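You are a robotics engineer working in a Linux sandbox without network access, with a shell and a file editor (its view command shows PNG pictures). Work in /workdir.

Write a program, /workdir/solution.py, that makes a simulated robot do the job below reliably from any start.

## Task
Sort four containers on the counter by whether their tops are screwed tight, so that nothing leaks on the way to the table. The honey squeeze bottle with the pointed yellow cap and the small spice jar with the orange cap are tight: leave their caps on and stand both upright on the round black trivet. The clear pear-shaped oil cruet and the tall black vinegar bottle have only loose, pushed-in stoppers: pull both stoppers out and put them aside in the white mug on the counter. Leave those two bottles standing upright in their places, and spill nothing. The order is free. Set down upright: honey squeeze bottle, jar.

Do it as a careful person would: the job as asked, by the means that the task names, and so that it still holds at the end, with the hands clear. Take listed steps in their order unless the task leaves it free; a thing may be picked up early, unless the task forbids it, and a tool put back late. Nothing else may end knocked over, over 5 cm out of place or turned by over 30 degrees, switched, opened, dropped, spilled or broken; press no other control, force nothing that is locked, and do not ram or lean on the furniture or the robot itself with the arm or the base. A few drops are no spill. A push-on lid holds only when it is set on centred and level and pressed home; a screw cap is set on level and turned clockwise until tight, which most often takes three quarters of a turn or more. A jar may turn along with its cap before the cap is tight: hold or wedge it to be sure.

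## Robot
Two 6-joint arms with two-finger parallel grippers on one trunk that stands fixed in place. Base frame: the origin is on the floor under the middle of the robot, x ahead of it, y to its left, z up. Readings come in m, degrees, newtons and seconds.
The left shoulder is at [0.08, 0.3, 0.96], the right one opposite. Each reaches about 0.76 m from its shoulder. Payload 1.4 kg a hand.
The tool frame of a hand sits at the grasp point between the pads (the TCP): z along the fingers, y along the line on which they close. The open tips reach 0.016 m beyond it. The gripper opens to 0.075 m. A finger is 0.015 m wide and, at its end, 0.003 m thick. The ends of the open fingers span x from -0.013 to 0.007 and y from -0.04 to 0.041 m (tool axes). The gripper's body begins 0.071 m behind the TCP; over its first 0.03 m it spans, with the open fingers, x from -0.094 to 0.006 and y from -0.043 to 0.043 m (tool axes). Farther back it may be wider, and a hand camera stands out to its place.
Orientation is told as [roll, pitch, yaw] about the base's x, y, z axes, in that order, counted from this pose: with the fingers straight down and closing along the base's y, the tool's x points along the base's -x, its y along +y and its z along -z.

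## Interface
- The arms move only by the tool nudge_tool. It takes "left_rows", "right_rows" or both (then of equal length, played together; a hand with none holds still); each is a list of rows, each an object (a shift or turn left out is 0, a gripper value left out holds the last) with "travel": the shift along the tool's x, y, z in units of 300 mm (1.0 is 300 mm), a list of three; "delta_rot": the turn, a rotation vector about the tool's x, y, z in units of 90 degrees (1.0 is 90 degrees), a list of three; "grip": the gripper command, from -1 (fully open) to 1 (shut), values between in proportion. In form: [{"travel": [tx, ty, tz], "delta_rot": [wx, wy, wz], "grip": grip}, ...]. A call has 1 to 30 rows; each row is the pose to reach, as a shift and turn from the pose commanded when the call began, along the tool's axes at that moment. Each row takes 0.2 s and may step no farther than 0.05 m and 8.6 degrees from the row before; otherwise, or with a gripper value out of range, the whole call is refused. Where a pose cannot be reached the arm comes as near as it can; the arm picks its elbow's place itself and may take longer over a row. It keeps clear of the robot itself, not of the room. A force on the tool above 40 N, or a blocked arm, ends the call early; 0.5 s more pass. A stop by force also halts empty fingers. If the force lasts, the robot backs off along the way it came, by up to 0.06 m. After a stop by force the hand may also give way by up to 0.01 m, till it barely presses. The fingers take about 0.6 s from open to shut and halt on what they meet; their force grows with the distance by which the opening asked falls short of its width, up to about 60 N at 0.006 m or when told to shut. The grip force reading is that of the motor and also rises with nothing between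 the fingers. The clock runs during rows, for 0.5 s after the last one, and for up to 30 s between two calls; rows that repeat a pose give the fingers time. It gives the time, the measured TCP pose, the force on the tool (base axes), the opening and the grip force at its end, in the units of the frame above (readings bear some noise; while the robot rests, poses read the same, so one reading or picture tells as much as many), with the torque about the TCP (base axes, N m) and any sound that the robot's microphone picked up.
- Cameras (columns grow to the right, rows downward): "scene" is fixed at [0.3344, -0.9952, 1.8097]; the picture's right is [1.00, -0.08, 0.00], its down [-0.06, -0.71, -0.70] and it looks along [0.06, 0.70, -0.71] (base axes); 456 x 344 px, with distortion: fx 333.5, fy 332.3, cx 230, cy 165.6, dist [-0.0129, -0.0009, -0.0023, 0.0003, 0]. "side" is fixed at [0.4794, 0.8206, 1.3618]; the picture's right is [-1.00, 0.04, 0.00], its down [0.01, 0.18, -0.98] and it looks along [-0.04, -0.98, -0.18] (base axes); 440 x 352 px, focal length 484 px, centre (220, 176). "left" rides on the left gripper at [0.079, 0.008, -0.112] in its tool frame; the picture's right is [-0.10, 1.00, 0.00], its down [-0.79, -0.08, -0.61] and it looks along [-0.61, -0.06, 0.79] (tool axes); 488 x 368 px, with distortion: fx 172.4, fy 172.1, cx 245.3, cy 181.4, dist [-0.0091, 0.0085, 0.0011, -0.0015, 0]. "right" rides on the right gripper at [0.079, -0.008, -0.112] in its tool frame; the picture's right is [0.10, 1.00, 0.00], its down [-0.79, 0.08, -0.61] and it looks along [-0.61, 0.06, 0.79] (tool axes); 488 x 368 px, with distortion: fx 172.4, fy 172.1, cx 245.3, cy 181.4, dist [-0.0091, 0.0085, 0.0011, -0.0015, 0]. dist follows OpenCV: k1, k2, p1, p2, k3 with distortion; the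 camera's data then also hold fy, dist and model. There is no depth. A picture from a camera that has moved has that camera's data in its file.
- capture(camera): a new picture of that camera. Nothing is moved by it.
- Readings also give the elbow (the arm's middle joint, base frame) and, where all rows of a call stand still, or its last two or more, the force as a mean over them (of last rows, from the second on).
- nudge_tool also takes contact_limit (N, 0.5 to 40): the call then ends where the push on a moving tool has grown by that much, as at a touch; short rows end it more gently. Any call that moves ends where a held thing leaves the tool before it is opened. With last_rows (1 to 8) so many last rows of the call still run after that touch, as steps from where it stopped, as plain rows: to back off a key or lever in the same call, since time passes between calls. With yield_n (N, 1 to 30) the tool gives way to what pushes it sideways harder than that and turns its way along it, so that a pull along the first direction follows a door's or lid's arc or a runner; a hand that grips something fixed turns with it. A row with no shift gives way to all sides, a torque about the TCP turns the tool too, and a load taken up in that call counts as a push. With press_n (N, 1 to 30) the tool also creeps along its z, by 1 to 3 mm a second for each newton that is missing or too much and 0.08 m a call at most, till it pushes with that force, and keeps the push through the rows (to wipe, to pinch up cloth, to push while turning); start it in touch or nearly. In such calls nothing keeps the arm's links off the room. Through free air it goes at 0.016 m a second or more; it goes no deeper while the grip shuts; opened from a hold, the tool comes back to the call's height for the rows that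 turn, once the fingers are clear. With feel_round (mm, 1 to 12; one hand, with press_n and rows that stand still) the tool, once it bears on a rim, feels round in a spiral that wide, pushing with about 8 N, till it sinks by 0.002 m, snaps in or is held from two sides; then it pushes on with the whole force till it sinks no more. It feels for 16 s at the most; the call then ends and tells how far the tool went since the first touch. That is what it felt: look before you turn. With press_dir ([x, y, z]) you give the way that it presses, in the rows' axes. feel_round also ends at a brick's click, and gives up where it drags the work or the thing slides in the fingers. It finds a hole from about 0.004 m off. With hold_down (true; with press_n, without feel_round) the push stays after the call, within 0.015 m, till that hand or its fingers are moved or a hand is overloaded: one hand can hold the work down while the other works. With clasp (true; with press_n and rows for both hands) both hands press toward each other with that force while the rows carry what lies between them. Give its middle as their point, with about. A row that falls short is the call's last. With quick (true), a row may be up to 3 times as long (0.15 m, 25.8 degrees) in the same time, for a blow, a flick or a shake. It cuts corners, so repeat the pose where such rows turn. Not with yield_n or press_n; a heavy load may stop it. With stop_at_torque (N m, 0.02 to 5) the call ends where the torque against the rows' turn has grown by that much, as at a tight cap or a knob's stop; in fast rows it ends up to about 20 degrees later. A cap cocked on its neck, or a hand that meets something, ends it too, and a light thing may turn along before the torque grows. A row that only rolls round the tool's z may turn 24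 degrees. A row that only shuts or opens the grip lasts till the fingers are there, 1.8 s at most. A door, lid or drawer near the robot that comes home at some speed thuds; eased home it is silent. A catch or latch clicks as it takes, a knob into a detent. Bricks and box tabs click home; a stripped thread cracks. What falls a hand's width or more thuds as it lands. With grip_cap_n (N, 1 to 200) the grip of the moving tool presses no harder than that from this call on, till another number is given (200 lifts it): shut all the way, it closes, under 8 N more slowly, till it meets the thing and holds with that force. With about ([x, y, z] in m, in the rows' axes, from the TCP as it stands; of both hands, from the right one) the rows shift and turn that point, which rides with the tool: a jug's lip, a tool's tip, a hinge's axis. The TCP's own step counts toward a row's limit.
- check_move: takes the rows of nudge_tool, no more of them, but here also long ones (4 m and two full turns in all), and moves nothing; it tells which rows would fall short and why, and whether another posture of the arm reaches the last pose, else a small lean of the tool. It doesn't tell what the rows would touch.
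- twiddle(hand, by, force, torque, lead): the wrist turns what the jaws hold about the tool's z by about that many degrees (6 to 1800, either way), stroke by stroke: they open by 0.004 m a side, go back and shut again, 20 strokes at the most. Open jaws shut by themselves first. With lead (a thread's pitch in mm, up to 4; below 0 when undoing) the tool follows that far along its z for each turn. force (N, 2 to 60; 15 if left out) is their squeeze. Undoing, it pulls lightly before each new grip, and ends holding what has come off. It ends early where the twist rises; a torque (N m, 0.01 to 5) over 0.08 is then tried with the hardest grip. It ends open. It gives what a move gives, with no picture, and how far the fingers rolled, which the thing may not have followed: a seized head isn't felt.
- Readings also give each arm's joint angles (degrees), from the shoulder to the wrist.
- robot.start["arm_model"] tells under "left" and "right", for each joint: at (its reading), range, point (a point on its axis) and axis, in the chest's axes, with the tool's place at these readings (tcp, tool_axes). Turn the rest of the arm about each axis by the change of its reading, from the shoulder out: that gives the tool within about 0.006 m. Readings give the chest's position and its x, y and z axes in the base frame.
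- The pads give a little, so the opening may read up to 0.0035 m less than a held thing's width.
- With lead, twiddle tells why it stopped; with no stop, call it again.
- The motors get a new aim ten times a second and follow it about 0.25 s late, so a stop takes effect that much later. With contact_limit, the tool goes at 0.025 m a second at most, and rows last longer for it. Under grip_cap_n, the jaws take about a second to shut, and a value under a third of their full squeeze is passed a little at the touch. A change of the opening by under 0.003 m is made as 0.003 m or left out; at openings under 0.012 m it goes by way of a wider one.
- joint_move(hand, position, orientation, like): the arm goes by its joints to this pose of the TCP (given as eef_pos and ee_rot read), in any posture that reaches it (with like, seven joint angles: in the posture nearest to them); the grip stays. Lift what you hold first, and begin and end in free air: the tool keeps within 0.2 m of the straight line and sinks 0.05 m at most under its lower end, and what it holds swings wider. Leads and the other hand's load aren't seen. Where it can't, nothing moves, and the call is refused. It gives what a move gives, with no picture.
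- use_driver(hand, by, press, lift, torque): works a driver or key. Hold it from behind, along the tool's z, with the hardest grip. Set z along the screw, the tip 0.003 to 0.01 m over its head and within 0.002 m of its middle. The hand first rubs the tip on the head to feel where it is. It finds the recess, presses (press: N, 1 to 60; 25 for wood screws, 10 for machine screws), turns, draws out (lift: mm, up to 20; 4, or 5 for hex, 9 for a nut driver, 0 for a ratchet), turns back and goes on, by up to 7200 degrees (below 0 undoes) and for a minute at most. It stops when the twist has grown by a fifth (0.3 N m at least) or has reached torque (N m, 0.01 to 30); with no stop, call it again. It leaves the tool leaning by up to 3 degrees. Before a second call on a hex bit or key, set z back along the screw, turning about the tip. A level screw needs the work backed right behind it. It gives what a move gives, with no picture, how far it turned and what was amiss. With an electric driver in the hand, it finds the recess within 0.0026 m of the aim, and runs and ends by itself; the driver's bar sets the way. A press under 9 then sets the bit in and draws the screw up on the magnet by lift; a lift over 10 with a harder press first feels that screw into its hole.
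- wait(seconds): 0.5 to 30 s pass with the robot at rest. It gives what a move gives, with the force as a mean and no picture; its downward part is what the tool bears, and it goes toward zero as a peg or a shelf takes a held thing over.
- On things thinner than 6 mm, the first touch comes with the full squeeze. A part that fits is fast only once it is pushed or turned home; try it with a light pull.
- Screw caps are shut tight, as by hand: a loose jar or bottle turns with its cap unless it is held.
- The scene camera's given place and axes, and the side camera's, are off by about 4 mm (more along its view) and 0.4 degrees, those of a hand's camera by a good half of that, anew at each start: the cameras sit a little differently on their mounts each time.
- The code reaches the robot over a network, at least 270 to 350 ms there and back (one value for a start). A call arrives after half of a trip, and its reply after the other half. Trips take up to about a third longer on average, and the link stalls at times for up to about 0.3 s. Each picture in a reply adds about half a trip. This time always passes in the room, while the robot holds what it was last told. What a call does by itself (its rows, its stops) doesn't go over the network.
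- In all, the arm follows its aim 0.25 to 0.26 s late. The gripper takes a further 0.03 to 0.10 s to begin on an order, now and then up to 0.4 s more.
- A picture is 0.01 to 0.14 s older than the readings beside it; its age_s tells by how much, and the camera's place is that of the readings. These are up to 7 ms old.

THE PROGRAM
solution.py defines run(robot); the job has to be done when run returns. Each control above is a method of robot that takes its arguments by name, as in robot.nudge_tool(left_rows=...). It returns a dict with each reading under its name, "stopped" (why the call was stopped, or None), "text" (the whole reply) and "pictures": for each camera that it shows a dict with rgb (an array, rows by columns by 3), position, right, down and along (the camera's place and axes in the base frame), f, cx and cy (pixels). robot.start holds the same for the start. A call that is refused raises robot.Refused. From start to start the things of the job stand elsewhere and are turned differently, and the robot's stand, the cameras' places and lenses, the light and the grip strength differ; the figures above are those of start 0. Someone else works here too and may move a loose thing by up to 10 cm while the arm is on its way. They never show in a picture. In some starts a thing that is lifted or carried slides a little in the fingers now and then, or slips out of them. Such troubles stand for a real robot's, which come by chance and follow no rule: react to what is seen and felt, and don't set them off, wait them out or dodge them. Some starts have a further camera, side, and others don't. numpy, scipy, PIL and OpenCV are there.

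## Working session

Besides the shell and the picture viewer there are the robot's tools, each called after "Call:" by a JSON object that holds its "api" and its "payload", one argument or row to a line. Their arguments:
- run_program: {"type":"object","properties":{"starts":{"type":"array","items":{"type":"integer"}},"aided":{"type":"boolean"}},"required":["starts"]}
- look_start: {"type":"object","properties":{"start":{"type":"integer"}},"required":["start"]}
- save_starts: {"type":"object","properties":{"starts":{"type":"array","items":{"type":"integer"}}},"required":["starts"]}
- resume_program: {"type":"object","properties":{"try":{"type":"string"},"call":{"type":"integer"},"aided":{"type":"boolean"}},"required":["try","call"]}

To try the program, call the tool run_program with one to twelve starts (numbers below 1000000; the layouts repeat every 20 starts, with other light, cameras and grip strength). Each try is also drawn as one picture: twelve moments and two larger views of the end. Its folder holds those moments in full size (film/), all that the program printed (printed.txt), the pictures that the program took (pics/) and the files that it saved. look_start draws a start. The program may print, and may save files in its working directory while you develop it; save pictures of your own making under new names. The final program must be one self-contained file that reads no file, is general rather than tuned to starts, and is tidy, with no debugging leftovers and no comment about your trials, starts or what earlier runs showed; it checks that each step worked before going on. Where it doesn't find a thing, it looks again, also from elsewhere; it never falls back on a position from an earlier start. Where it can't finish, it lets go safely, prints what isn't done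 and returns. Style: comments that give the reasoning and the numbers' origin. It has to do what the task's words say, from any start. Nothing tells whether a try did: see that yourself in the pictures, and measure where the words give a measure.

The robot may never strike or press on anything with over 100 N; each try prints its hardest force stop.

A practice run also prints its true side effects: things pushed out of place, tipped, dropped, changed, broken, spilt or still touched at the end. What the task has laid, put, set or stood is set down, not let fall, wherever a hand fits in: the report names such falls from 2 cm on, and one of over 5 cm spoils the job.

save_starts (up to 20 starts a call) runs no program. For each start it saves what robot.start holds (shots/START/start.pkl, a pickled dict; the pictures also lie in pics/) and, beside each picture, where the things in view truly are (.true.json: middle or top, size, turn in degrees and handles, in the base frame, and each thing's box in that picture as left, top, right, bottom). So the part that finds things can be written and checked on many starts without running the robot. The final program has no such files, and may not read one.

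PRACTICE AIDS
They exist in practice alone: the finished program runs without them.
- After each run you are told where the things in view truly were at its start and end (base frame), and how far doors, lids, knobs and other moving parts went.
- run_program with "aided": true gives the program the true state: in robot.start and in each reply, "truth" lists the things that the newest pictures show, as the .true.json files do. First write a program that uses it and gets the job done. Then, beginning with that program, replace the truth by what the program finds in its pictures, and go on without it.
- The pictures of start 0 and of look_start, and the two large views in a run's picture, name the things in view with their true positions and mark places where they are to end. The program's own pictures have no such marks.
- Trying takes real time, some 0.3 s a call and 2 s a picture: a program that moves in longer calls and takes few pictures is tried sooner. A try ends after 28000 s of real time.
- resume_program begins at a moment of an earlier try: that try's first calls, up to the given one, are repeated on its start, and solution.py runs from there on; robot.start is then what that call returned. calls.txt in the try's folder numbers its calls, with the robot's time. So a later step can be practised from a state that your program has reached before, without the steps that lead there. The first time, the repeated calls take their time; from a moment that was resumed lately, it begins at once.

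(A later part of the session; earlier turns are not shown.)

```bash
cd /workdir; cat src/a_head.py src/b_things.py src/c_arm.py
```

```text
"""Stands the honey bottle and the spice jar on the trivet, and puts the stoppers of
the oil cruet and the vinegar bottle into the mug.

The things are found by laying their outlines and colours over the pictures of all
cameras. The same pictures calibrate the arms, whose readings are some degrees off.
Each hand looks again just before it grips or lets go. A stopper sits tighter than
its bottle weighs, so one hand holds the bottle down while the other one pulls.

Units are metres, degrees and newtons, in the base frame, unless a name says otherwise.
"""
from collections import Counter
from contextlib import contextmanager, suppress
from dataclasses import dataclass, replace
from functools import lru_cache, partial

import cv2
import numpy as np
from scipy.ndimage import maximum_filter
from scipy.optimize import least_squares
from scipy.sparse import csr_matrix
from scipy.sparse.csgraph import dijkstra
from scipy.spatial import cKDTree
from scipy.spatial.transform import Rotation

MM = 0.001
UP = np.array([0.0, 0.0, 1.0])
COUNTER = 0.93  # height of the worktop
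OPEN = 0.075  # the fingers' widest opening


class Trouble(Exception):
    """A step did not go as planned; the message tells what was seen or felt."""


def turn(axis, degrees):
    """Rotation matrices about x, y or z (axis 0, 1, 2), one for each angle."""
    angle = np.radians(np.asarray(degrees, float))
    i, j = (axis + 1) % 3, (axis + 2) % 3
    m = np.zeros(angle.shape + (3, 3))
    m[..., axis, axis] = 1
    m[..., i, i] = m[..., j, j] = np.cos(angle)
    m[..., j, i] = np.sin(angle)
    m[..., i, j] = -np.sin(angle)
    return m


def from_vector(degrees):
    return Rotation.from_rotvec(degrees, degrees=True).as_matrix()


def to_vector(matrix):
    return Rotation.from_matrix(matrix).as_rotvec(degrees=True)


def transposed(matrix):
    return np.swapaxes(matrix, -1, -2)


def grid(*axes):
    """All combinations of the given values, one in each row."""
    return np.stack(np.meshgrid(*axes, indexing="ij"), -1).reshape(-1, len(axes))


def span(low, high, step):
    return np.arange(low, high + step / 2, step)


def norm(vectors):
    return np.linalg.norm(vectors, axis=-1)


# ---------------------------------------------------------------------------- things

# Colours are (log brightness, log red/green, log green/blue) less those of the worktop
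# in the same picture, which takes out exposure and colour cast: (mean, spread).
COLOURS = {
    "orange": ((0.35, 0.49, 0.74), (0.6, 0.09, 0.20)),
    "yellow": ((0.50, 0.16, 0.85), (0.5, 0.08, 0.25)),
    "amber": ((0.30, 0.05, 0.01), (0.2, 0.06, 0.08)),
    "oil": ((0.12, 0.07, 0.30), (0.4, 0.08, 0.15)),
    "black": ((-0.85, -0.04, -0.06), (0.35, 0.08, 0.10)),
    "slate": ((-0.40, -0.08, -0.12), (0.35, 0.05, 0.06)),
    "white": ((0.95, -0.06, -0.03), (0.4, 0.05, 0.07)),
    "worktop": ((0.0, 0.0, 0.0), (0.35, 0.05, 0.06)),
    "iron": ((-0.30, -0.07, -0.11), (0.3, 0.05, 0.06)),
    "wood": ((0.20, 0.45, 0.85), (0.9, 0.20, 0.35)),
}


@dataclass
class Part:
    """A round piece of a thing. Sizes are measured in calibrated pictures, in mm."""
    profile: tuple  # (radius, height above the thing's foot), from the bottom up
    colour: str = None
    rims: tuple = ()  # which ends of the profile show as an edge: 0 bottom, -1 top

    def __post_init__(self):
        self.profile = np.array(self.profile, float) * MM


@dataclass(eq=False)
class Thing:
    name: str
    body: list
    stopper: "Thing" = None  # while it sits in the neck; its heights are the bottle's
    mouth: tuple = ()  # the end of the neck, which reaches up into the stopper's collar
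    holds: np.ndarray = None  # see side_holds
    squeeze: float = 0.0
    weight: float = 0.0  # a first guess; the arm weighs it when it lifts
    hollow: float = 0.0  # inner radius
    foot: np.ndarray = None  # middle of the underside; None while that is unknown
    seen: bool = False  # False till it is found, and again once that place is in doubt
    former: tuple = ()  # where it stood before it seemed to move; the hands avoid that, too
    stand: int = 0  # counts the places where it has stood
    handle: float = None  # the direction in which a handle stands out
    place: np.ndarray = None  # where a bottle belongs, once a hand has carried it
    turned: float = 0.0  # by how much the hands have turned it

    @property
    def parts(self):
        return [*self.body, *(self.stopper.body if self.stopper else self.mouth)]

    @property
    def radius(self):
        return max(part.profile[:, 0].max() for part in self.parts)

    @property
    def height(self):
        return max(part.profile[:, 1].max() for part in self.parts)

    @property
    def profile(self):
        return np.vstack([part.profile for part in self.parts])

    @property
    def away(self):
        """Whether it has to be put back; this keeps well within 5 cm and 30 degrees."""
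        return self.place is not None and (
            norm(self.foot - self.place) > 0.018 or abs(self.turned) > 23)

    @property
    def loose_opening(self):
        """Fingers this far apart are free of it."""
        return min(2 * self.radius + 0.02, OPEN)

    def width(self, height):
        """What the fingers meet: their pads reach from 7 mm under the TCP to 13 mm over it."""
        radii, heights = self.profile.T
        return 2 * np.interp(height + span(-0.007, 0.013, MM), heights, radii).max()

    def balls(self, low=0.0):
        """Its surface from a height upward, as rings of small balls about its foot."""
        radii, heights = self.profile.T
        z, angle = grid(np.linspace(low, self.height, 12), np.radians(span(0, 315, 45))).T
        r = np.interp(z + 1e-6, heights, radii)
        return np.c_[r * np.cos(angle), r * np.sin(angle), z, np.full(len(z), MM)]

    def distance(self, points):
        """From points to its surface, negative inside; points are taken from its foot."""
        table = distance_table(tuple(map(tuple, self.profile)), self.hollow)
        row = np.clip(points[..., 2] / MM + 100.5, 0, 599).astype(int)
        column = np.minimum(norm(points[..., :2]) / MM + 0.5, 249).astype(int)
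        distance = table[row, column]
        if self.handle is not None:
            for ball in HANDLE @ turn(2, self.handle).T:
                distance = np.minimum(distance, norm(points - ball) - 0.010)
        return distance


HANDLE = np.array([(46, 0, 80), (60, 0, 76), (68, 0, 61), (67, 0, 44), (59, 0, 29),
                   (47, 0, 22)]) * MM  # the middle line of the mug's handle


@lru_cache
def distance_table(profile, hollow):
    """Distances to a round thing in 1 mm steps of height (from -0.1 m) and radius."""
    corners = np.array([(0, 0), *profile, (0, profile[-1][1])]) / MM + (0, 100)
    solid = cv2.fillPoly(np.zeros((600, 250), np.uint8), [corners.round().astype(np.int32)], 1)
    solid[110:, :round(hollow / MM)] = 0
    outside, inside = (cv2.distanceTransform(s, cv2.DIST_L2, 0) for s in (1 - solid, solid))
    return (outside - inside) * MM


def side_holds(heights, pitches):
    """Rows of (height of the TCP, how far it goes past the axis, pitch, price).

    The price is in metres of clearance: the first height and a deep grip hold best, and
    the fingertips serve only for what is out of reach otherwise.
    """
    holds = grid(heights, (0.006, -0.001, -0.007), pitches)
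    return np.c_[holds, 0.15 * (holds[:, 0] - heights[0]) + 0.8 * (0.006 - holds[:, 1])]


def make_things():
    """The things of the job, the ones that are easiest to see first."""
    # The hand's camera hangs 0.1 m under a level hand, so a low grip needs a steep hand,
    # which doesn't reach as far. The bottles are held 0.11 m under their stoppers, which
    # leaves room for the other hand.
    any_pitch, level = (0, 5, 10, 15, 22, 30, 38, 46), (0, 6, 12)
    return {
        "mug": Thing("mug", [Part([(39, 0), (34, 85), (35.5, 102)], "white", (0, -1))],
                     hollow=0.029),
        "jar": Thing("spice jar", [
            Part([(21.5, 0), (21.5, 78)], None, (0,)),
            Part([(19.5, 85), (19.5, 103)], "orange", (0, -1))],
            holds=side_holds((0.058, 0.090, 0.097), any_pitch), squeeze=25, weight=1.0),
        "honey": Thing("honey bottle", [
            Part([(24.5, 0), (24.5, 97), (12, 121)], "amber", (0,)),
            Part([(13.5, 121), (13.5, 137)], "yellow", (0,)),
            Part([(10, 137), (6, 169)], "yellow", (-1,))],
            holds=side_holds((0.070, 0.086, 0.126), any_pitch), squeeze=15, weight=1.3),
        "vinegar": Thing("vinegar bottle", [
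            Part([(24.5, 0), (24.5, 162), (20, 175)], "black", (0,)),
            Part([(20, 175), (10.5, 195), (10.5, 252)], "black")],
            Thing("vinegar bottle's stopper", [
                Part([(13.8, 252), (13.8, 268)], "slate", (0, -1)),
                Part([(3.5, 268), (3.5, 307)])]),
            mouth=(Part([(10.5, 252), (10.5, 265)]),),
            holds=side_holds((0.140,), level), squeeze=45, weight=4.3),
        "trivet": Thing("trivet", [Part([(90, 0), (90, 18)], "iron", (0, -1))]),
        "cruet": Thing("oil cruet", [
            Part([(22, 0), (28, 10), (35, 25), (38, 42), (35.5, 60)], "oil", (0,)),
            Part([(35.5, 60), (30.5, 80), (22, 110), (14, 140), (11.5, 155), (11.5, 224)])],
            Thing("oil cruet's stopper", [
                Part([(13, 224), (13, 238)], "slate", (0, -1)),
                Part([(3.5, 238), (3.5, 285)])]),
            mouth=(Part([(11.5, 224), (11.5, 235)]),),
            holds=side_holds((0.115,), level), squeeze=45, weight=4.4),
    }


# ------------------------------------------------------------------------------ arms

# Link lengths and joint ranges are those of robot.start["arm_model"]. The joints are
# counted so that both arms share the same formulas.
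UPPER_ARM = 0.264
FOREARM = np.array([0.245, 0.0, 0.06])
WRIST = 0.074
WRIST_TO_TCP = np.array([0.044, 0.0, 0.1664])  # in the tool's axes
LEVEL_TOOL = np.array([[0.0, 0, 1], [0, 1, 0], [-1, 0, 0]])  # fingers ahead, camera below
# The elbow is straight at 14 degrees; the arm follows rows only some degrees short of it.
JOINT_LOW = np.array([-140, -80, 24, -85, -80, -110])
JOINT_HIGH = np.array([140, 110, 165, 85, 80, 110])
STIFFNESS = np.array([80, 80, 80, 10, 10, 10])  # N m/rad, from the sag under known loads

# How far an arm may truly be from its readings (standard deviations): offsets of the six
# joints, shift and tilt of its base, shift and turn of its camera on the mount.
ARM_SPREAD = np.r_[0.8, 0.8, 1.0, 3.5, 2.5, 4.0, [0.006] * 3, 0.3, 0.8, 0.3,
                   [0.002] * 3, [0.25] * 3]
HAND_DOWN = np.array([0.0, 20, 80, 80, 0, 0])  # about where the read TCP is the true one


def forward(side, joints):
    """TCP, tool axes, and the places of shoulder, elbow and the two wrist joints."""
    q = np.moveaxis(np.asarray(joints, float), -1, 0)
    axes = turn(2, q[0])
    shoulder = np.array([0.06, 0.3 * side, 0.96]) + axes @ [0.02, 0, 0]
    axes = axes @ turn(1, q[1])
    elbow = shoulder + axes @ [0, 0, UPPER_ARM]
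    axes = axes @ turn(1, q[2] - 90)
    wrist = elbow + axes @ FOREARM
    axes = axes @ turn(1, q[3])
    swivel = wrist + axes @ [WRIST, 0, 0]
    axes = axes @ turn(2, q[4]) @ turn(0, q[5]) @ LEVEL_TOOL
    return swivel + axes @ WRIST_TO_TCP, axes, np.stack([shoulder, elbow, wrist, swivel], -2)


def inverse(side, tcp, axes):
    """Joints for a pose, with the elbow up; NaN where the arm is too short."""
    x, y, z = np.moveaxis(tcp - axes @ WRIST_TO_TCP - [0.06, 0.3 * side, 0.96], -1, 0)
    base = np.degrees(np.arctan2(y, x))
    rest = turn(2, -base) @ axes @ LEVEL_TOOL.T
    swivel = np.degrees(np.arcsin(np.clip(rest[..., 1, 0], -1, 1)))
    dip = np.arctan2(-rest[..., 2, 0], rest[..., 0, 0])
    rest = turn(2, -swivel) @ turn(1, -np.degrees(dip)) @ rest
    roll = np.degrees(np.arctan2(rest[..., 2, 1], rest[..., 1, 1]))
    out, high = np.hypot(x, y) - 0.02 - WRIST * np.cos(dip), z + WRIST * np.sin(dip)
    a, b = UPPER_ARM, norm(FOREARM)
    cosine = (out ** 2 + high ** 2 - a * a - b * b) / (2 * a * b)
    bend = np.arccos(np.where(abs(cosine) < 1, cosine, np.nan))
    shoulder = np.arctan2(out, high) - np.arctan2(b * np.sin(bend), a + b * np.cos(bend))
    elbow = bend + np.arctan2(FOREARM[2], FOREARM[0])
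    pitches = np.degrees([shoulder, elbow, dip - shoulder - elbow + np.pi / 2])
    return np.stack([base, *pitches, swivel, roll], -1)


def tool_axes(pose):
    """A pose is (x, y, z, yaw, pitch): the fingers close level and point down by pitch."""
    return turn(2, pose[..., 3]) @ turn(1, pose[..., 4]) @ LEVEL_TOOL


def hand_balls(opening):
    """The hand as groups of balls (x, y, z, radius) in the tool's axes; each is convex.

    The sizes are the ones given for the gripper, filled in from pictures of it.
    """
    def block(xs, ys, zs, radius):
        points = grid(xs, ys, zs)
        return np.c_[points, np.full(len(points), radius)] * MM

    half = opening / MM / 2
    groups = []
    for s in (-1, 1):
        # A finger is a wedge: 3 mm thick at its tip, 25 mm thick and 60 mm tall at its root.
        groups.append(np.vstack([
            block([-10, 4], [s * (half + 2)], [12], 4),
            block([-14, 3], [s * (half + 5)], [-3], 6),
            block([-22, 1], [s * (half + 8)], [-20], 9),
            block([-38, -20, -3], [s * (half + 12)], [-40, -60], 13)]))
    wide = max(half + 15, 33)
    groups.append(block([-84, -57, -30, -3], np.linspace(-wide, wide, 5), [-72], 10))  # slides
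    groups.append(block([-80, -44, -8], [-29, 0, 29], [-86], 14))  # rail
    groups.append(block([-44], [0], [-110, -138, -166, -195], 33))  # motor
    groups.append(block([-75, -105], [0], [-160, -195], 32))  # wrist motor
    groups.append(block([10, 35, 60], [0], [-127], 10))  # camera stalk
    groups.append(block([86], [0], [-124], 15))  # camera
    return groups


class Arm:
    """One arm: what it reads, what it was told, and where it truly is."""

    def __init__(self, name, side):
        self.name, self.side = name, side
        self.error = np.zeros(len(ARM_SPREAD))
        self.joints = self.opening = None
        self.told = None  # the joints of the commanded pose
        self.holds = None  # the thing in its fingers
        self.grasp = None  # how it holds that
        self.narrowest = None  # with less opening than this, that has slipped
        self.load = None  # the balls of what it holds, in the tool's axes
        self.weight = 0.0  # the upward force that it adds for its load

    def read(self, reply):
        q = reply[self.name + "_joint angles"]
        s = self.side
        self.joints = np.array([-s * q[0], q[1], q[3], q[4], s * (q[5] - 90), -s * q[6]])
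        self.opening = reply[self.name + "_opening"]

    def own(self, pose):
        """A pose of the left hand, mirrored if this is the right one."""
        return np.multiply(pose, [1, self.side, 1, self.side, 1])

    def has_hold(self):
        return self.opening > self.narrowest

    def check_hold(self):
        if not self.has_hold():
            raise Trouble(f"the {self.holds.name} has slipped in the fingers")

    def mount(self, error):
        """Turn and shift that take the arm's nominal base to its true one."""
        tilt = from_vector(error[9:12])
        read, off = forward(self.side, [HAND_DOWN, HAND_DOWN + error[:6]])[0]
        return tilt, read + error[6:9] - tilt @ off

    def place(self, joints, error=None):
        """The true TCP, tool axes and joint places at these joint readings."""
        error = self.error if error is None else error
        tilt, shift = self.mount(error)
        tcp, axes, links = forward(self.side, joints + error[:6])
        return tcp @ tilt.T + shift, tilt @ axes, links @ tilt.T + shift

    def solve(self, pose, slack=0):
        """The joint readings that truly give this pose; NaN where there are none.

        Plans keep the joints in their ranges; a move may take some degrees of slack.
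        """
        tilt, shift = self.mount(self.error)
        q = inverse(self.side, (pose[..., :3] - shift) @ tilt, tilt.T @ tool_axes(pose))
        q -= self.error[:6]
        fit = (q >= JOINT_LOW - slack) & (q <= JOINT_HIGH + 0.5 * slack)
        return np.where(fit.all(-1, keepdims=True), q, np.nan)

    def within_reach(self, pose, most):
        """The pose, drawn back along the fingers by what a stretched arm lacks, if that will do."""
        poses = pose - np.outer(span(0, most, 0.002), np.r_[turn(2, pose[3])[:, 0], 0, 0])
        return poses[np.argmin(np.isnan(self.solve(poses)).any(-1))]

    def pose(self, joints=None):
        tcp, axes, _ = self.place(self.joints if joints is None else joints)
        x, y, z = axes[:, 2]
        return np.r_[tcp, np.degrees([np.arctan2(y, x), np.arctan2(-z, np.hypot(x, y))])]

    def nearest_pose(self):
        """A pose that a plan can start from, also after a jolt has rolled or stretched the arm."""
        joints = np.clip(self.joints, JOINT_LOW + 1, JOINT_HIGH - 1)
        rolled = joints + np.outer(span(-25, 25, 0.25), np.eye(6)[5])
        return self.pose(rolled[np.argmin(abs(self.place(rolled)[1][:, 2, 1]))])

    def braced(self, joints, force):
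        """The joints to ask for so that the soft arm stays at these and lifts with force."""
        steps = np.asarray(joints)[..., None, :] + 0.5 * np.eye(6)
        rise = (forward(self.side, steps)[0] - forward(self.side, steps - np.eye(6))[0])[..., 2]
        return joints + np.degrees(np.degrees(rise) * force / STIFFNESS)

    def balls(self, joints, opening, load=None):
        """The arm as groups of balls in the base frame, for any number of postures."""
        tcp, axes, links = self.place(joints)
        groups = []
        for group in hand_balls(opening) + ([] if load is None else [load]):
            centres = tcp[..., None, :] + group[:, :3] @ transposed(axes)
            radii = np.broadcast_to(group[:, 3:], centres.shape[:-1] + (1,))
            groups.append(np.concatenate([centres, radii], -1))
        for i, radii in enumerate([[50, 45, 45, 45, 58], [58, 54, 50, 48, 48, 48, 50], [50, 46]]):
            share = np.linspace(0, 1, len(radii))[:, None]
            centres = links[..., i, None, :] * (1 - share) + links[..., i + 1, None, :] * share
            radii = np.broadcast_to(np.array(radii)[:, None] * MM, centres.shape[:-1] + (1,))
            groups.append(np.concatenate([centres, radii], -1))
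        return groups
```

View /workdir/runs/028_start217/film.png

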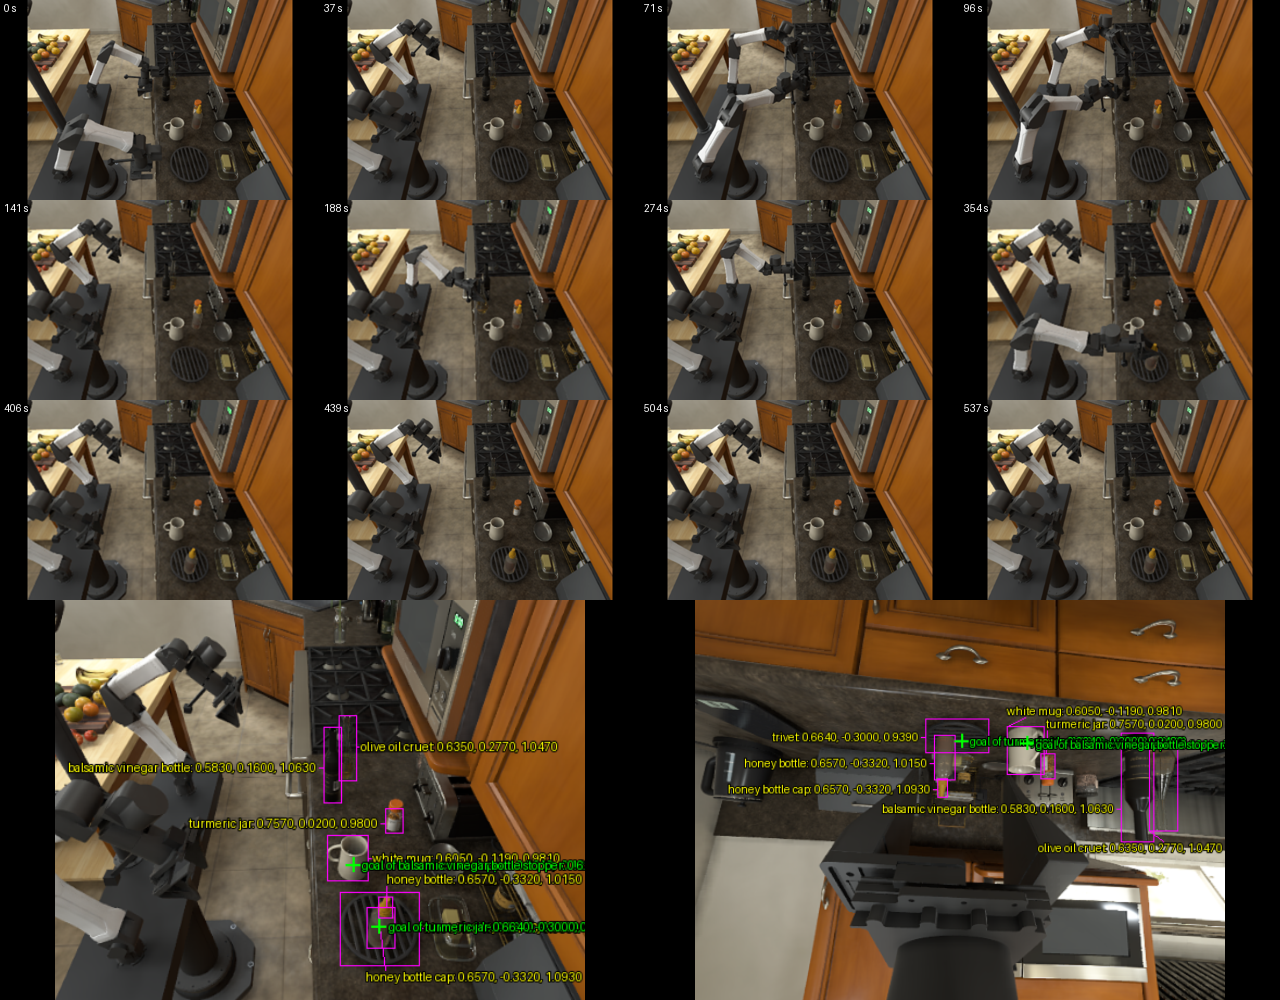

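```bash
cd /workdir; cat src/e_room.py src/g_drive.py; cat dev/tail.py dev/w1.py dev/t7.py dev/t3.py
```

```text
# -------------------------------------------------------------------------- the room

SHOWS = 0.22  # a thing matches with 0.3 to 0.7 where it stands, and with under 0.2 elsewhere
FAINT = 0.16  # the glass cruet may match as little as this
GONE = 0.10  # bare worktop, or a thing that has tipped over, matches less


@dataclass
class Sighting:
    """Where a point on a thing's axis lay in a camera's axes."""
    shot: Shot
    thing: Thing
    stand: int
    height: float
    place: np.ndarray
    weights: np.ndarray  # takes an error of that place to standard deviations


class Room:
    """What is known about the things, the worktop and the cameras."""

    def __init__(self, arms):
        self.arms = arms
        self.things = things = make_things()
        self.mug, self.trivet = things["mug"], things["trivet"]
        self.bottles = [things["vinegar"], things["cruet"]]
        self.tight = [things["honey"], things["jar"]]
        self.camera_errors = {}  # of the fixed cameras
        self.worktop = {}  # its colour in each camera
        self.levelled = {}  # the shots whose straight edges gave their turn
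        self.sightings = {}
        self.places = {}  # (thing, stand) -> x, y
        self.edge = None  # x of the worktop's front edge

    def standing(self, but=()):
        return [t for t in self.things.values() if t.foot is not None and t not in but]

    def camera_poses(self, shots, error=None):
        """Places and axes of one camera in these shots, given its error."""
        arm = shots[0].arm
        eyes, axes = np.array([s.eye for s in shots]), np.array([s.axes for s in shots])
        if arm is None:
            error = self.camera_errors[shots[0].camera] if error is None else error
            return eyes + axes @ error[:3], from_vector(error[3:]) @ axes
        error = arm.error if error is None else error
        tcp, tool, _ = arm.place(np.array([shot.joints for shot in shots]), error)
        return (tcp + np.einsum("nij,nj->ni", tool, eyes + error[12:15]),
                tool @ from_vector(error[15:]) @ axes)

    def aim(self, view):
        """Gives a view the pose that the calibration holds for its camera."""
        view.eye, view.axes = (x[0] for x in self.camera_poses([view.shot]))
        view.hide_arms()
        if view.worktop is None:
            view.worktop = self.worktop.get(view.camera)

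    def add(self, view):
        if view.arm is None:
            self.camera_errors.setdefault(view.camera, np.zeros(6))
        known = view.arm is None or sum(s.arm is view.arm for s in self.levelled.values()) > 1
        self.aim(view)
        view.level(0.7 if known else 4.0)
        if view.shot.lines:
            self.levelled[view.shot.key] = view.shot
        # The middle of the worktop is bare for the most part, so the median is its colour.
        middle = grid(span(0.52, 0.70, 0.01), span(-0.55, 0.3, 0.01), [COUNTER])
        colours, seen = view.sample(view.colour, middle[None], view.arm_depth)
        if seen.mean() > 0.25 and view.eye[2] > COUNTER + 0.18:
            view.worktop = self.worktop[view.camera] = np.median(colours[seen], 0)

    def calibrate(self):
        """Fits the errors of arms and cameras, and the things' places, to all that was seen."""
        cameras = {name: (arm.error, ARM_SPREAD) for name, arm in self.arms.items()}
        cameras.update({name: (e, CAMERA_SPREAD) for name, e in self.camera_errors.items()})
        stands = list({(s.thing, s.stand): None for s in self.sightings.values()})
        spread = np.concatenate([s for _, s in cameras.values()] + [[0.01] * 2 * len(stands)])
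        guess = np.concatenate([e for e, _ in cameras.values()] + [self.places[s] for s in stands])
        cuts = np.cumsum([len(e) for e, _ in cameras.values()])

        # An arm's play and its sag differ from pose to pose by about 0.25 degrees.
        turns, sights = [], []
        for i, name in enumerate(cameras):
            shots = [s for s in self.levelled.values() if s.camera == name]
            if shots:
                play = np.eye(3) * (0.25 if name in self.arms else 0.05) ** 2
                turns.append((i, shots, np.array([s.lines[0] for s in shots]),
                              np.array([whitening(s.lines[1] + play) for s in shots])))
            seen = [s for s in self.sightings.values() if s.shot.camera == name]
            if seen:
                sights.append((i, [s.shot for s in seen],
                               [stands.index((s.thing, s.stand)) for s in seen],
                               *(np.array([getattr(s, item) for s in seen])
                                 for item in ("height", "place", "weights"))))

        def softened(weights, misfit):  # one false match must not drag the others along
            misfit = np.einsum("nij,nj->ni", weights, misfit)
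            return (misfit / (1 + (misfit ** 2).sum(1, keepdims=True) / 6) ** 0.4).ravel()

        def misfits(scaled):
            *errors, places = np.split(scaled * spread, cuts)
            out = [scaled[:cuts[-1]], (scaled - guess / spread)[cuts[-1]:] / 10]
            for i, shots, axes, weights in turns:
                fitted = self.camera_poses(shots, errors[i])[1]
                out.append(softened(weights, to_vector(axes @ transposed(fitted))))
            for i, shots, which, heights, seen_at, weights in sights:
                eyes, axes = self.camera_poses(shots, errors[i])
                rays = np.c_[places.reshape(-1, 2)[which], heights] - eyes
                out.append(softened(weights, np.einsum("nji,nj->ni", axes, rays) - seen_at))
            return np.concatenate(out)

        fit = least_squares(misfits, guess / spread, ftol=1e-3, max_nfev=15)
        *errors, places = np.split(fit.x * spread, cuts)
        for (error, _), fitted in zip(cameras.values(), errors):
            error[:] = fitted
        self.places.update(zip(stands, places.reshape(-1, 2)))
        for thing in self.standing():
            thing.foot = np.r_[self.places[thing, thing.stand], thing.foot[2]]

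    def put(self, thing, foot):
        """Notes a new place of a thing; earlier sightings don't tell about this one."""
        thing.foot = np.array(foot, float)
        thing.stand += 1
        self.places[thing, thing.stand] = thing.foot[:2]

    @contextmanager
    def supposing(self, thing, foot):
        """Lets a plan see a thing at another place."""
        kept, thing.foot = thing.foot, foot
        try:
            yield
        finally:
            thing.foot = kept

    def support(self, thing, xy):
        """The height at which this thing would stand at these places."""
        trivet = self.trivet
        if thing is trivet or trivet.foot is None:
            return np.full(xy.shape[:-1], COUNTER)
        return COUNTER + trivet.height * (norm(xy - trivet.foot[:2]) < trivet.radius)

    def measure(self, view, thing, foot, doubt, parts=None):
        """Fits a thing to one picture near a foot that may be off by doubt.

        Returns its foot, the covariance of that, the height of the middle of what is in
        sight, and how well it matches; or None if too little of it is in sight.
        """
        parts = parts or thing.parts
        depth = view.depth_with(self.standing(but=[thing]))
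        heights = np.linspace(parts[0].profile[0, 1], parts[-1].profile[-1, 1], 12)
        seen = view.sample(view.edges, (foot + np.outer(heights, UP))[None], depth)[1][0]
        if seen.sum() < 3:
            return None
        height = heights[seen].mean()
        ray = foot + height * UP - view.eye
        reach = norm(ray)
        across = np.cross(ray, UP) / norm(ray[:2])
        pixel = reach / view.focal[0]
        # One step is a pixel across the line of sight, or 2 % of the distance along it.
        steps = np.array([pixel * across, pixel * np.cross(across, ray) / reach, 0.02 * ray])
        limits = np.ceil(np.clip(doubt / norm(steps), 2, 20))
        trials = grid(*(span(-n, n, step) for n, step in zip(limits, (1, 1, limits[2] / 2))))
        score, _ = view.match(parts, foot + trials @ steps, depth)
        best = trials[np.argmax(score - 0.02 * ((trials / limits) ** 2).sum(1))]
        around = grid(span(-2.5, 2.5, 0.5), span(-2.5, 2.5, 0.5), span(-5, 5, 1))
        score, seen = view.match(parts, foot + (best + around) @ steps, depth)
        in_sight = seen[score.argmax()]
        if in_sight < 0.25:
            return None
        # The sharper the peak of the match, the surer the place. What an even spread over
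        # the trials would give tells nothing, and is taken off.
        weight = np.exp((score - score.max()) / 0.012)
        sharp = np.cov(around.T, aweights=weight, ddof=0) + np.diag([0.1, 0.1, 0.5])
        values, vectors = np.linalg.eigh(np.linalg.inv(sharp) - np.linalg.inv(np.cov(around.T)))
        covariance = steps.T @ (vectors / np.maximum(values, 0.002)) @ vectors.T @ steps
        found = foot + (best + np.average(around, 0, weight)) @ steps
        return found, covariance, height, score.max() / in_sight

    def sight(self, views, things, doubt):
        """Measures the things in the views and calibrates anew with that."""
        for view in views:
            for thing in things:
                result = self.measure(view, thing, thing.foot, doubt)
                if result and result[3] > SHOWS:
                    foot, covariance, height, _ = result
                    ray = foot + height * UP - view.eye
                    play = np.hypot(0.001, norm(ray) * (0.004 if view.arm else 0.001))
                    covariance = view.axes.T @ covariance @ view.axes + np.eye(3) * play ** 2
                    self.sightings[view.shot.key, thing, thing.stand] = Sighting(
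                        view.shot, thing, thing.stand, thing.foot[2] + height, ray @ view.axes,
                        whitening(covariance))
        self.calibrate()
        for view in views:
            self.aim(view)

    def search(self, thing, views, xs, ys, slack):
        """How well the views together show a thing on a grid of places.

        Slack is the number of cells by which the views may disagree. Returns the feet,
        the mean match at each, and in how many views' worth it is in sight there.
        """
        places = grid(xs, ys)
        feet = np.c_[places, self.support(thing, places)]
        others = self.standing(but=[thing])
        total, sight = np.zeros((2, len(feet)))
        for view in views:
            depth = view.depth_with(others)
            score, seen = np.hstack([view.match(thing.parts, some, depth)
                                     for some in np.array_split(feet, len(feet) // 2000 + 1)])
            total += maximum_filter(score.reshape(len(xs), -1), 2 * slack + 1).ravel()
            sight += seen
        match = total / (sight + 0.5)
        for other in others:
            if min(other.height, thing.height) > 0.03:
                match[norm(places - other.foot[:2]) < other.radius + thing.radius - 0.01] = 0
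        return feet, match, sight


def whitening(covariance):
    return np.linalg.cholesky(np.linalg.inv(covariance)).T


# ---------------------------------------------------------------------------- moving

BRISK, GENTLE = 0.022, 0.009  # mean step of a row: in free air; with a load or near things
FRICTION = np.array([0.2, 0.4, 0.47, 0.47, 0.3, 0.3])  # by how much a moving joint trails


class Driver:
    """Takes the arms through true poses, and keeps their readings."""

    def __init__(self, robot):
        self.robot = robot
        self.arms = {"left": Arm("left", 1), "right": Arm("right", -1)}
        self.pops = 0  # how many the microphone has picked up
        for arm in self.arms.values():
            arm.read(robot.start)
            arm.told = arm.joints

    def nudge(self, rows, **options):
        """One call of the robot; Trouble if that ends early."""
        try:
            reply = self.robot.nudge_tool(
                **{arm.name + "_rows": its for arm, its in rows.items()}, **options)
        except self.robot.Refused as refusal:
            raise Trouble(f"a move was refused: {refusal}") from None
        for arm in self.arms.values():
            arm.read(reply)
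        self.pops += any("heard" in line and "pop" in line for line in reply["text"].splitlines())
        if reply["stopped"] or "out of reach" in reply["text"]:
            for arm in rows:  # the robot now holds the measured pose
                arm.told = arm.joints
            raise Trouble(reply["stopped"] or "a pose was out of reach")

    def play(self, tables):
        """Plays a table of joint angles for each arm that is to move, a row at a time."""
        tables = {arm: np.vstack([arm.told, table]) for arm, table in tables.items()}
        while True:  # a row may step 0.05 m and 8.6 degrees, so longer ones are halved
            poses = {arm: forward(arm.side, table)[:2] for arm, table in tables.items()}
            long = np.flatnonzero(np.any([
                (norm(np.diff(tcp, axis=0)) > 0.048)
                | (norm(to_vector(transposed(axes[:-1]) @ axes[1:])) > 8.3)
                for tcp, axes in poses.values()], 0))
            if not len(long):
                break
            tables = {arm: np.insert(table, long + 1, (table[long] + table[long + 1]) / 2, 0)
                      for arm, table in tables.items()}
        count = len(next(iter(tables.values())))
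        for part in np.array_split(np.arange(1, count), (count + 28) // 30):
            rows, now = {}, part[0] - 1
            for arm, (tcp, axes) in poses.items():
                rows[arm] = [{"travel": ((tcp[i] - tcp[now]) @ axes[now] / 0.3).tolist(),
                              "delta_rot": (to_vector(axes[now].T @ axes[i]) / 90).tolist()}
                             for i in part]
            self.nudge(rows)
            for arm, table in tables.items():
                arm.told = table[part[-1]]

    def move(self, arm, way, pace):
        """Follows straight legs through poses, easing in and out so the arm doesn't swing."""
        for first, last in zip(way, way[1:]):
            count = int(np.clip(norm((last - first) * POSE_SCALE) / pace + 2, 2, 29))
            share = (1 - np.cos(np.pi * np.r_[np.arange(1, count + 1) / count, 1]))[:, None] / 2
            joints = arm.solve(first + share * (last - first), slack=5)
            if np.isnan(joints).any():
                raise Trouble(f"the {arm.name} arm can't reach a pose on its way")
            steps = np.diff(joints, axis=0, prepend=[arm.joints])
            steps[-2:] = steps[-3]  # the last way of each joint counts while it comes to rest
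            self.play({arm: arm.braced(joints, arm.weight) + FRICTION * np.tanh(steps / 0.05)})
            if norm(arm.pose()[:2] - last[:2]) > 0.018:  # friction alone leaves under 8 mm
                raise Trouble(f"the {arm.name} hand is held back on its way")

    def settle(self, arm, pose):
        """Friction leaves the joints a little short; asking for that much more makes it up."""
< truncated lines 294-299 >
...if norm(miss[:3]) > 0.03 or np.isnan(wanted).any():
                raise Trouble(f"the {arm.name} hand stays {norm(miss[:3]) / MM:.0f} mm off its aim")
            self.play({arm: [arm.told + wanted - arm.joints] * 2})

    def weigh(self, arm, pose):
        """Learns the weight of a load from how far the hand hangs off the pose it was told."""
        for _ in range(3):
            sag = pose[2] - arm.pose()[2]
            if abs(sag) < 0.006:
                return
            give = arm.pose(arm.braced(arm.joints, 1.0))[2] - arm.pose()[2]  # metres a newton
            arm.weight += 0.7 * sag / give  # the rest is friction
            self.move(arm, [pose, pose], GENTLE)

    def relax(self, *arms):
        """Tells arms to be where they are, which takes off all push and pull."""
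        for arm in arms:
            arm.weight = 0.0
        self.play({arm: between(arm.told, arm.joints, 5)[1:] for arm in arms})

    def grip(self, arm, opening, force=None):
        options = {"grip_cap_n": force} if force else {}
        self.nudge({arm: [{"grip": 1 - 2 * min(opening / OPEN, 1)}] * 3}, **options)




# ---- dev only
import pickle as _pk, time as _tm, traceback as _tb
_NAME=dict(mug='white mug',jar='turmeric jar',honey='honey bottle',vinegar='balsamic vinegar bottle',trivet='trivet',cruet='olive oil cruet')
_LOG=[]; _TXT=[]
def _note(*a): _TXT.append(' '.join(str(x) for x in a))
class _Proxy:
    def __init__(s,r): s._r=r; s.start=r.start; s.Refused=r.Refused; _LOG.append(('start',{},r.start))
    def __getattr__(s,k):
        f=getattr(s._r,k)
        def g(**kw):
            r=f(**kw); _LOG.append((k,kw,r))
            ex=[l for l in r['text'].split('\n') if l and not l.startswith(('left_','right_','chest','time','left joints','right joints','taken'))]
            if ex: _note('  !!',len(_LOG)-1,ex)
            return r
        return g
def _trace(cls,name,after=None):
    f=getattr(cls,name)
    def g(self,*a,**k):
        d=[getattr(x,'name',None) or (f'{x.arm.name[0]} h{x.hold[0]*1000:.0f} y{x.pose[3]:.0f} p{x.pose[4]:.0f} m{x.merit*1000:.0f}' if isinstance(x,Grasp) else '') for x in a]
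        if not after: _note(f'[{len(_LOG)-1}] {name}',*d)
        r=f(self,*a,**k)
        if after: after(self,r,*a)
        return r
    setattr(cls,name,g)
def _truth(n):
    T={}
    for _,_,r in _LOG[-n:]:
        for t in r.get('truth',[]) or []:
            if 'centre' in t: T[t['name']]=t
    return T
def _foot(T,k):
    t=T.get(_NAME[k])
    if not t: return None
    p=np.array([*t['centre'][:2],t['foot_top_z'][0]])
    if k=='mug': p[:2]+=0.017*np.array([np.cos(np.radians(t['yaw'])),np.sin(np.radians(t['yaw']))])
    return p
def _errs(room,n):
    T=_truth(n); out=[]
    for k,t in room.things.items():
        p=_foot(T,k)
        if t.foot is None: out.append(k+' ?')
        elif p is not None: out.append(f"{k[:3]} {np.round((t.foot-p)*1000).astype(int).tolist()}"+(f" TILT{T[_NAME[k]]['tilt']}" if T[_NAME[k]]['tilt'] else ''))
    return ' '.join(out).replace(', ',',')
def _a_look(s,r,*a): _note(f'   look[{len(_LOG)-1}]',[t.name for t in r[1]] or '',_errs(s.room,len(r[0])))
def _a_locate(s,r,v,t,f,p=None): _note('   locate',t.name,None if r is None else np.round((r-f)*1000,1))
def _a_move(s,r,arm,way,pace): _note(f'   move[{len(_LOG)-1}]',arm.name[0],len(way)-1,np.round(way[-1][:3],3),np.round(way[-1][3:]),'miss',np.round((arm.pose()-way[-1])*[1e3,1e3,1e3,1,1],1),f'w{arm.weight:.2f} o{arm.opening*1000:.1f}')
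def _a_settle(s,r,arm,pose): _note(f'   settle[{len(_LOG)-1}]',np.round((arm.pose()-pose)*[1e3,1e3,1e3,1,1],1))
def _a_grip(s,r,arm,o,f=None): _note(f'   grip[{len(_LOG)-1}]',arm.name[0],o,f,'->',arm.opening)
def _a_survey(s,r): _note('survey',_errs(s.room,8),'edge',round(s.room.edge,3),'handle',s.room.mug.handle,(_truth(8).get('white mug',{}).get('yaw',0)+180)%360)
for _n in [n for n in vars(Job) if n in ('take','carry','let_go','deliver','pull','stow','release','free_hand','uncork','recover','put_back','lay_aside','stand_down','raise_up','set_aside')]: _trace(Job,_n)
_trace(Job,'survey',_a_survey); _trace(Lookout,'look',_a_look); _trace(Lookout,'locate',_a_locate)
_trace(Driver,'move',_a_move); _trace(Driver,'settle',_a_settle); _trace(Driver,'grip',_a_grip)
_WAYS=[]; _route=Planner.route
def _route2(s,arm,start,goal,opening,load=None,upright=False,**scene):
    w=_route(s,arm,start,goal,opening,load,upright,**scene); s._last=(w,opening,load,scene); return w
Planner.route=_route2
_jinit=Job.__init__
def _jinit2(s,robot):
    _jinit(s,robot); mv=s.driver.move
    def move(arm,way,pace):
        if s.room.edge is not None and len(s.room.standing())==6:
            _WAYS.append(dict(call=len(_LOG)-1,arm=arm.name,way=np.array(way),pace=pace,load=arm.load,holds=arm.holds and arm.holds.name,
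                arms={a.name:(a.error.copy(),a.joints,a.opening,a.load) for a in s.arms},edge=s.room.edge,handle=s.room.mug.handle,
                things={k:(t.foot.copy(),t.stopper is not None) for k,t in s.room.things.items()}))
            _pk.dump(_WAYS,open('ways.pkl','wb'))
        return mv(arm,way,pace)
    s.driver.move=move
Job.__init__=_jinit2
_MOVER=0
if _MOVER:
    _rng=np.random.default_rng(); _moved=set()
    def _mover(name):
        f=getattr(Job,name)
        def g(s,thing):
            if name not in _moved:
                _moved.add(name); old=thing.foot.copy(); P=s.planner; sp=P.free_spots(thing,old); d=norm(sp-old)
                sp=sp[(d>0.04)&(d<0.10)&(sp[:,0]>old[0]-0.045)]
                for spot in _rng.permutation(sp)[:8]:
                    plan=P.first_with_route(P.carries(thing,[(spot,0)]))
                    if plan:
                        s.transfer(thing,plan); print('MOVER',thing.name,np.round(thing.foot-old,3))
                        thing.place=None; s.room.put(thing,old); break
            return f(s,thing)
        setattr(Job,name,g)
    _mover('deliver'); _mover('uncork')
_NOSIDE=0; _NOMUG=0
if _NOSIDE:
    _li=Lookout.__init__
    def _init(s,*a): _li(s,*a); s.fixed=['scene']
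    Lookout.__init__=_init
if _NOMUG: Job.way_to_mug=lambda s,arm: None
_run=run
def run(robot):
    import builtins; np.set_printoptions(suppress=True,linewidth=200); pr=builtins.print; t0=_tm.time()
    def both(*a,**k): _note('PRINT',*a); pr(*a,**k)
    builtins.print=both
    try: _run(_Proxy(robot))
    except Exception: _note(_tb.format_exc()); pr(_tb.format_exc()[-700:])
    finally:
        builtins.print=pr
        _note('calls',len(_LOG),'real',round(_tm.time()-t0),'cpu',round(_tm.process_time()))
        open('trace.txt','w').write('\n'.join(_TXT)+'\n'); _pk.dump(_LOG,open('log.pkl','wb'))
import sys,pickle; sys.path.insert(0,'dev')
import numpy as np
from sol import *
import sol as S
np.set_printoptions(precision=3,suppress=True,linewidth=190)
def scene(w):
    arms={'left':Arm('left',1),'right':Arm('right',-1)}
    for n,(e,j,o,l) in w['arms'].items(): a=arms[n]; a.error[:]=e; a.joints=j; a.opening=o; a.load=l
    room=Room(arms); room.edge=w['edge']; room.mug.handle=w['handle']
    for k,(f,st) in w['things'].items():
        t=room.things[k]; room.put(t,f)
        if not st: t.stopper=None
    return arms,room,Planner(room)
NAMES=['fingerL','fingerR','slides','rail','motor','wristmotor','stalk','cam']
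if __name__=='__main__':
    W=pickle.load(open('runs/026_start146/ways.pkl','rb'))
    w=[w for w in W if w['holds']=="oil cruet's stopper"][0]
    arms,room,P=scene(w); a=arms[w['arm']]; print(w['way']); v=room.things['vinegar']
    for f,l in zip(w['way'],w['way'][1:]):
        q=a.solve(between(f,l,16)); print((P.clearance(a,q,a.opening,a.load)*1000).round())
    for r in ('024','025'):
        o=pickle.load(open(f'runs/{r}_start146/probe.pkl','rb')); a.read(o[0]); print(r,a.pose(),'roll',np.degrees(np.arcsin(a.place(a.joints)[1][2,1])))
        if r=='024': q0=a.joints; p0=a.nearest_pose()
    q=a.solve(between(p0,a.pose(),24))
    for n,g in zip(NAMES,a.balls(q,a.opening)): print(n,((v.distance(g[...,:3]-v.foot)-g[...,3]).min(-1)*1000).round().astype(int))
    print([t for x in o[1:3] for t in x['truth'] if t['name']=='balsamic vinegar bottle'][0])
"""Planning only, on the real layouts (0-19) and on made-up ones (20+), through the job's own step loop."""
import os; os.environ['OMP_NUM_THREADS']=os.environ['OPENBLAS_NUM_THREADS']='1'
from t3 import *
home=lambda a:a.own(HOME)
BOX=dict(mug=(.40,.46,-.37,-.12),jar=(.485,.62,-.345,-.115),honey=(.50,.62,-.50,-.26),vinegar=(.42,.57,-.19,-.035),trivet=(.43,.52,-.645,-.48),cruet=(.40,.58,-.03,.165))
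def made(s):
    rng=np.random.default_rng(s); arms={'left':Arm('left',1),'right':Arm('right',-1)}; room=Room(arms); th=room.things
    while True:
        o=off[rng.integers(20)][:2]; P={k:np.array([rng.uniform(*b[:2]),rng.uniform(*b[2:])])+o for k,b in BOX.items()}
        R={k:t.radius+(0.012 if k=='mug' else 0) for k,t in th.items()}
        if any(norm(P[a]-P[b])<R[a]+R[b]+0.03 for a in P for b in P if a<b): continue
        if any(min(norm(P[k]-[.08,y]) for y in(.3,-.3))>(0.735 if k in('jar','honey') else 0.67) for k in P): continue
        break
    h=rng.uniform(0,360); P['mug']=P['mug']-0.017*np.array([np.cos(np.radians(h)),np.sin(np.radians(h))])
    for k in P: room.put(th[k],np.r_[P[k],COUNTER])
    th['mug'].handle=h; room.edge=0.355+o[0]
    for a in arms.values(): a.joints=a.solve(home(a)); a.opening=0.0
    return room,Planner(room),arms
class Dry(Job):
    def __init__(s,room,pl,arms):
        s.room,s.planner,s.arms=room,pl,list(arms.values()); T=room.things; [setattr(t,'seen',True) for t in T.values()]
        s.bottles=[T['vinegar'],T['cruet']]; s.tight=[T['honey'],T['jar']]; s.stoppers=[b.stopper for b in s.bottles]; s.strays=[]; s.failures=Counter(); s.out=[]
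        s.tops=[]; s.lookout=s; s.worst=1; s.lift=0
    def look(s,*a): pass
    def survey(s): pass
    def recover(s): pass
    def take_stock(s): pass
    def over(s,g,opening):  # least gap on the approach: as it is, and over the tops of the other things
        q=g.arm.solve(between(g.pose,g.before,6))
        with s.room.supposing(g.thing,None):
            a,b=(s.planner.clearance(g.arm,q,opening,alone=True,raised=r) for r in (0,0.015))
        if b.min()<0.002: s.tops.append((g.thing.name[:3],round(a.min()*1000),round(b.min()*1000)))
    def note(s,tag,th,a,b,r):
        s.out.append(f'{tag}{th.name[:3]} {G(a)}>m{b.merit*1000:.0f} {L(r)}'); s.worst=min(s.worst,a.merit,b.merit); s.lift=max(s.lift,r[:,2].max()-a.pose[2])
    def transfer(s,th,plan):
        if not plan: s.out.append(th.name[:3]+' NO'); raise Trouble('')
        a,b=plan; th=a.thing; r=s.planner.carry_route(a,b)
        if r is None: s.out.append(th.name[:3]+' noway'); raise Trouble('')
        if s.planner.route(a.arm,home(a.arm),a.before,th.loose_opening) is None: s.out.append(th.name[:3]+' noreach'); raise Trouble('')
        if th in s.bottles and th.place is None: th.place,th.turned=a.foot,0
        s.over(a,th.loose_opening); s.over(b,th.loose_opening)
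        th.turned+=b.pose[3]-a.pose[3]; s.note('' if b.foot[2]>0.94 else '~',th,a,b,r); s.room.put(th,b.foot)
    def uncork(s,th):
        C=s.planner.uncorking(th)
        if not C: return Job.uncork(s,th)
        a,b,c=C
        if a is not b:
            r=s.planner.carry_route(a,b)
            if r is None: s.out.append(th.name[:3]+' noway'); raise Trouble('')
            s.note('c',th,a,b,r)
        H,P=a.arm,c.arm; s.over(a,th.loose_opening); s.over(c,0.06)
        if s.planner.route(H,home(H),a.before,th.loose_opening) is None: s.out.append(th.name[:3]+' noreach'); raise Trouble('')
        try:
            with s.room.supposing(th,b.foot):
                H.joints=H.solve(b.pose); H.opening=0.045; H.load=b.load()
                if s.planner.route(P,home(P),c.before,0.06) is None: s.out.append(th.name[:3]+' nopull'); raise Trouble('')
                P.load=c.load(th.stopper.body[0].profile[0,1]); P.opening=0.025; th.stopper=None; H.load=b.load()
                q=P.solve(c.pose); P.joints=P.braced(q,6.0)
                if not s.way_to_mug(P): s.out.append(th.name[:3]+' waits')
        finally:
            for x in (H,P): x.joints=x.solve(home(x)); x.opening=0.0; x.load=None
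def one(s):
    import io,contextlib
    j=Dry(*(setup(s) if s<20 else made(s))); t0=time.time(); f=io.StringIO(); sol.ATTEMPTS=2
    P={k[:3]:np.round(t.foot[:2],2).tolist() for k,t in j.room.things.items()}
    with contextlib.redirect_stdout(f): j.run()
    ok=f.getvalue().endswith('Done.\n')
    return s,ok,j.worst,j.lift,time.time()-t0,' | '.join(j.out)+(f' TOPS{j.tops}' if j.tops else ''),str(P).replace("'",'').replace(' ','')
if __name__=='__main__':
    from multiprocessing import Pool
    S=eval(sys.argv[1]); res=Pool(2).map(one,S,1); pickle.dump(res,open('dev/t7.pkl','wb'))
    for s,ok,w,l,t,o,P in res:
        if not ok or len(sys.argv)>2: print(s,'ok' if ok else 'FAIL',f'{t:.0f}s',o[:260],'' if ok else P)
        elif any(k in o for k in ('TOPS',' no',' NO','waits')): print(s,[x for x in o.replace(' TOPS','|TOPS').split('|') if any(k in x for k in ('TOPS',' no',' NO','waits'))])
    print('ok',sum(r[1] for r in res),'/',len(res),'marginal',[r[0] for r in res if r[1] and r[2]<0.002],'high',[(r[0],int(r[3]*1000)) for r in res if r[3]>0.056],'time',np.percentile([r[4] for r in res],[50,90,100]))
from t1 import *
off=pickle.load(open('dev/off.pkl','rb')); off[5]=np.array([0,0.2,0])
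def setup(s):
    arms={'left':Arm('left',1),'right':Arm('right',-1)}; room=Room(arms); T=truths(s); room.edge=0.355+off[s][0]
    for k,th in room.things.items(): room.put(th,foot(T,NAME[k]))
    room.things['mug'].handle=T['white mug']['yaw']+180
    for a in arms.values(): a.home=a.own(HOME); a.joints=a.solve(a.home); a.opening=0.0
    return room,Planner(room),arms

def G(g): return f'{g.arm.name[0]} h{g.hold[0]*1000:.0f}/{g.hold[1]*1000:.0f} y{g.pose[3]:.0f} p{g.pose[4]:.0f} m{g.merit*1000:.0f}'
def L(r): return 'NONE' if r is None else f'{len(r)}/{np.ptp(r[:,2])*1000:.0f}'
if __name__=='__main__':
  for s in [int(x) for x in sys.argv[1:]] or range(20):
    room,pl,arms=setup(s); line=f'{s}'; t0=time.time()
    for k in ('vinegar','cruet'):
        th=room.things[k]; C=pl.uncorking(th)
        if not C: line+=f' | {k} NO'; continue
        a,b,c=C; r2=pl.carry_route(th,a,b)
        line+=f' | {k[:3]} {G(a)} > {norm(a.foot-b.foot)*100:.0f}cm y{b.pose[3]:.0f} + y{c.pose[3]:.0f} p{c.pose[4]:.0f} m{c.merit*1000:.0f} {L(r2)}'; th.stopper=None
    print(line,round(time.time()-t0,1)); line='  '; t0=time.time()
    for k in ('honey','jar'):
        th=room.things[k]; C=pl.delivery(th)
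        if not C:
            C=pl.relay(th)
            if not C: line+=f' | {k} NO'; continue
            a,b=C; line+=f' | relay {G(a)} {L(pl.carry_route(th,a,b))}'; room.put(th,b.foot); C=pl.delivery(th)
        a,b=C; line+=f' | {k} {G(a)} > m{b.merit*1000:.0f} {L(pl.carry_route(th,a,b))}'; room.put(th,b.foot)
    print(line,round(time.time()-t0,1))
```

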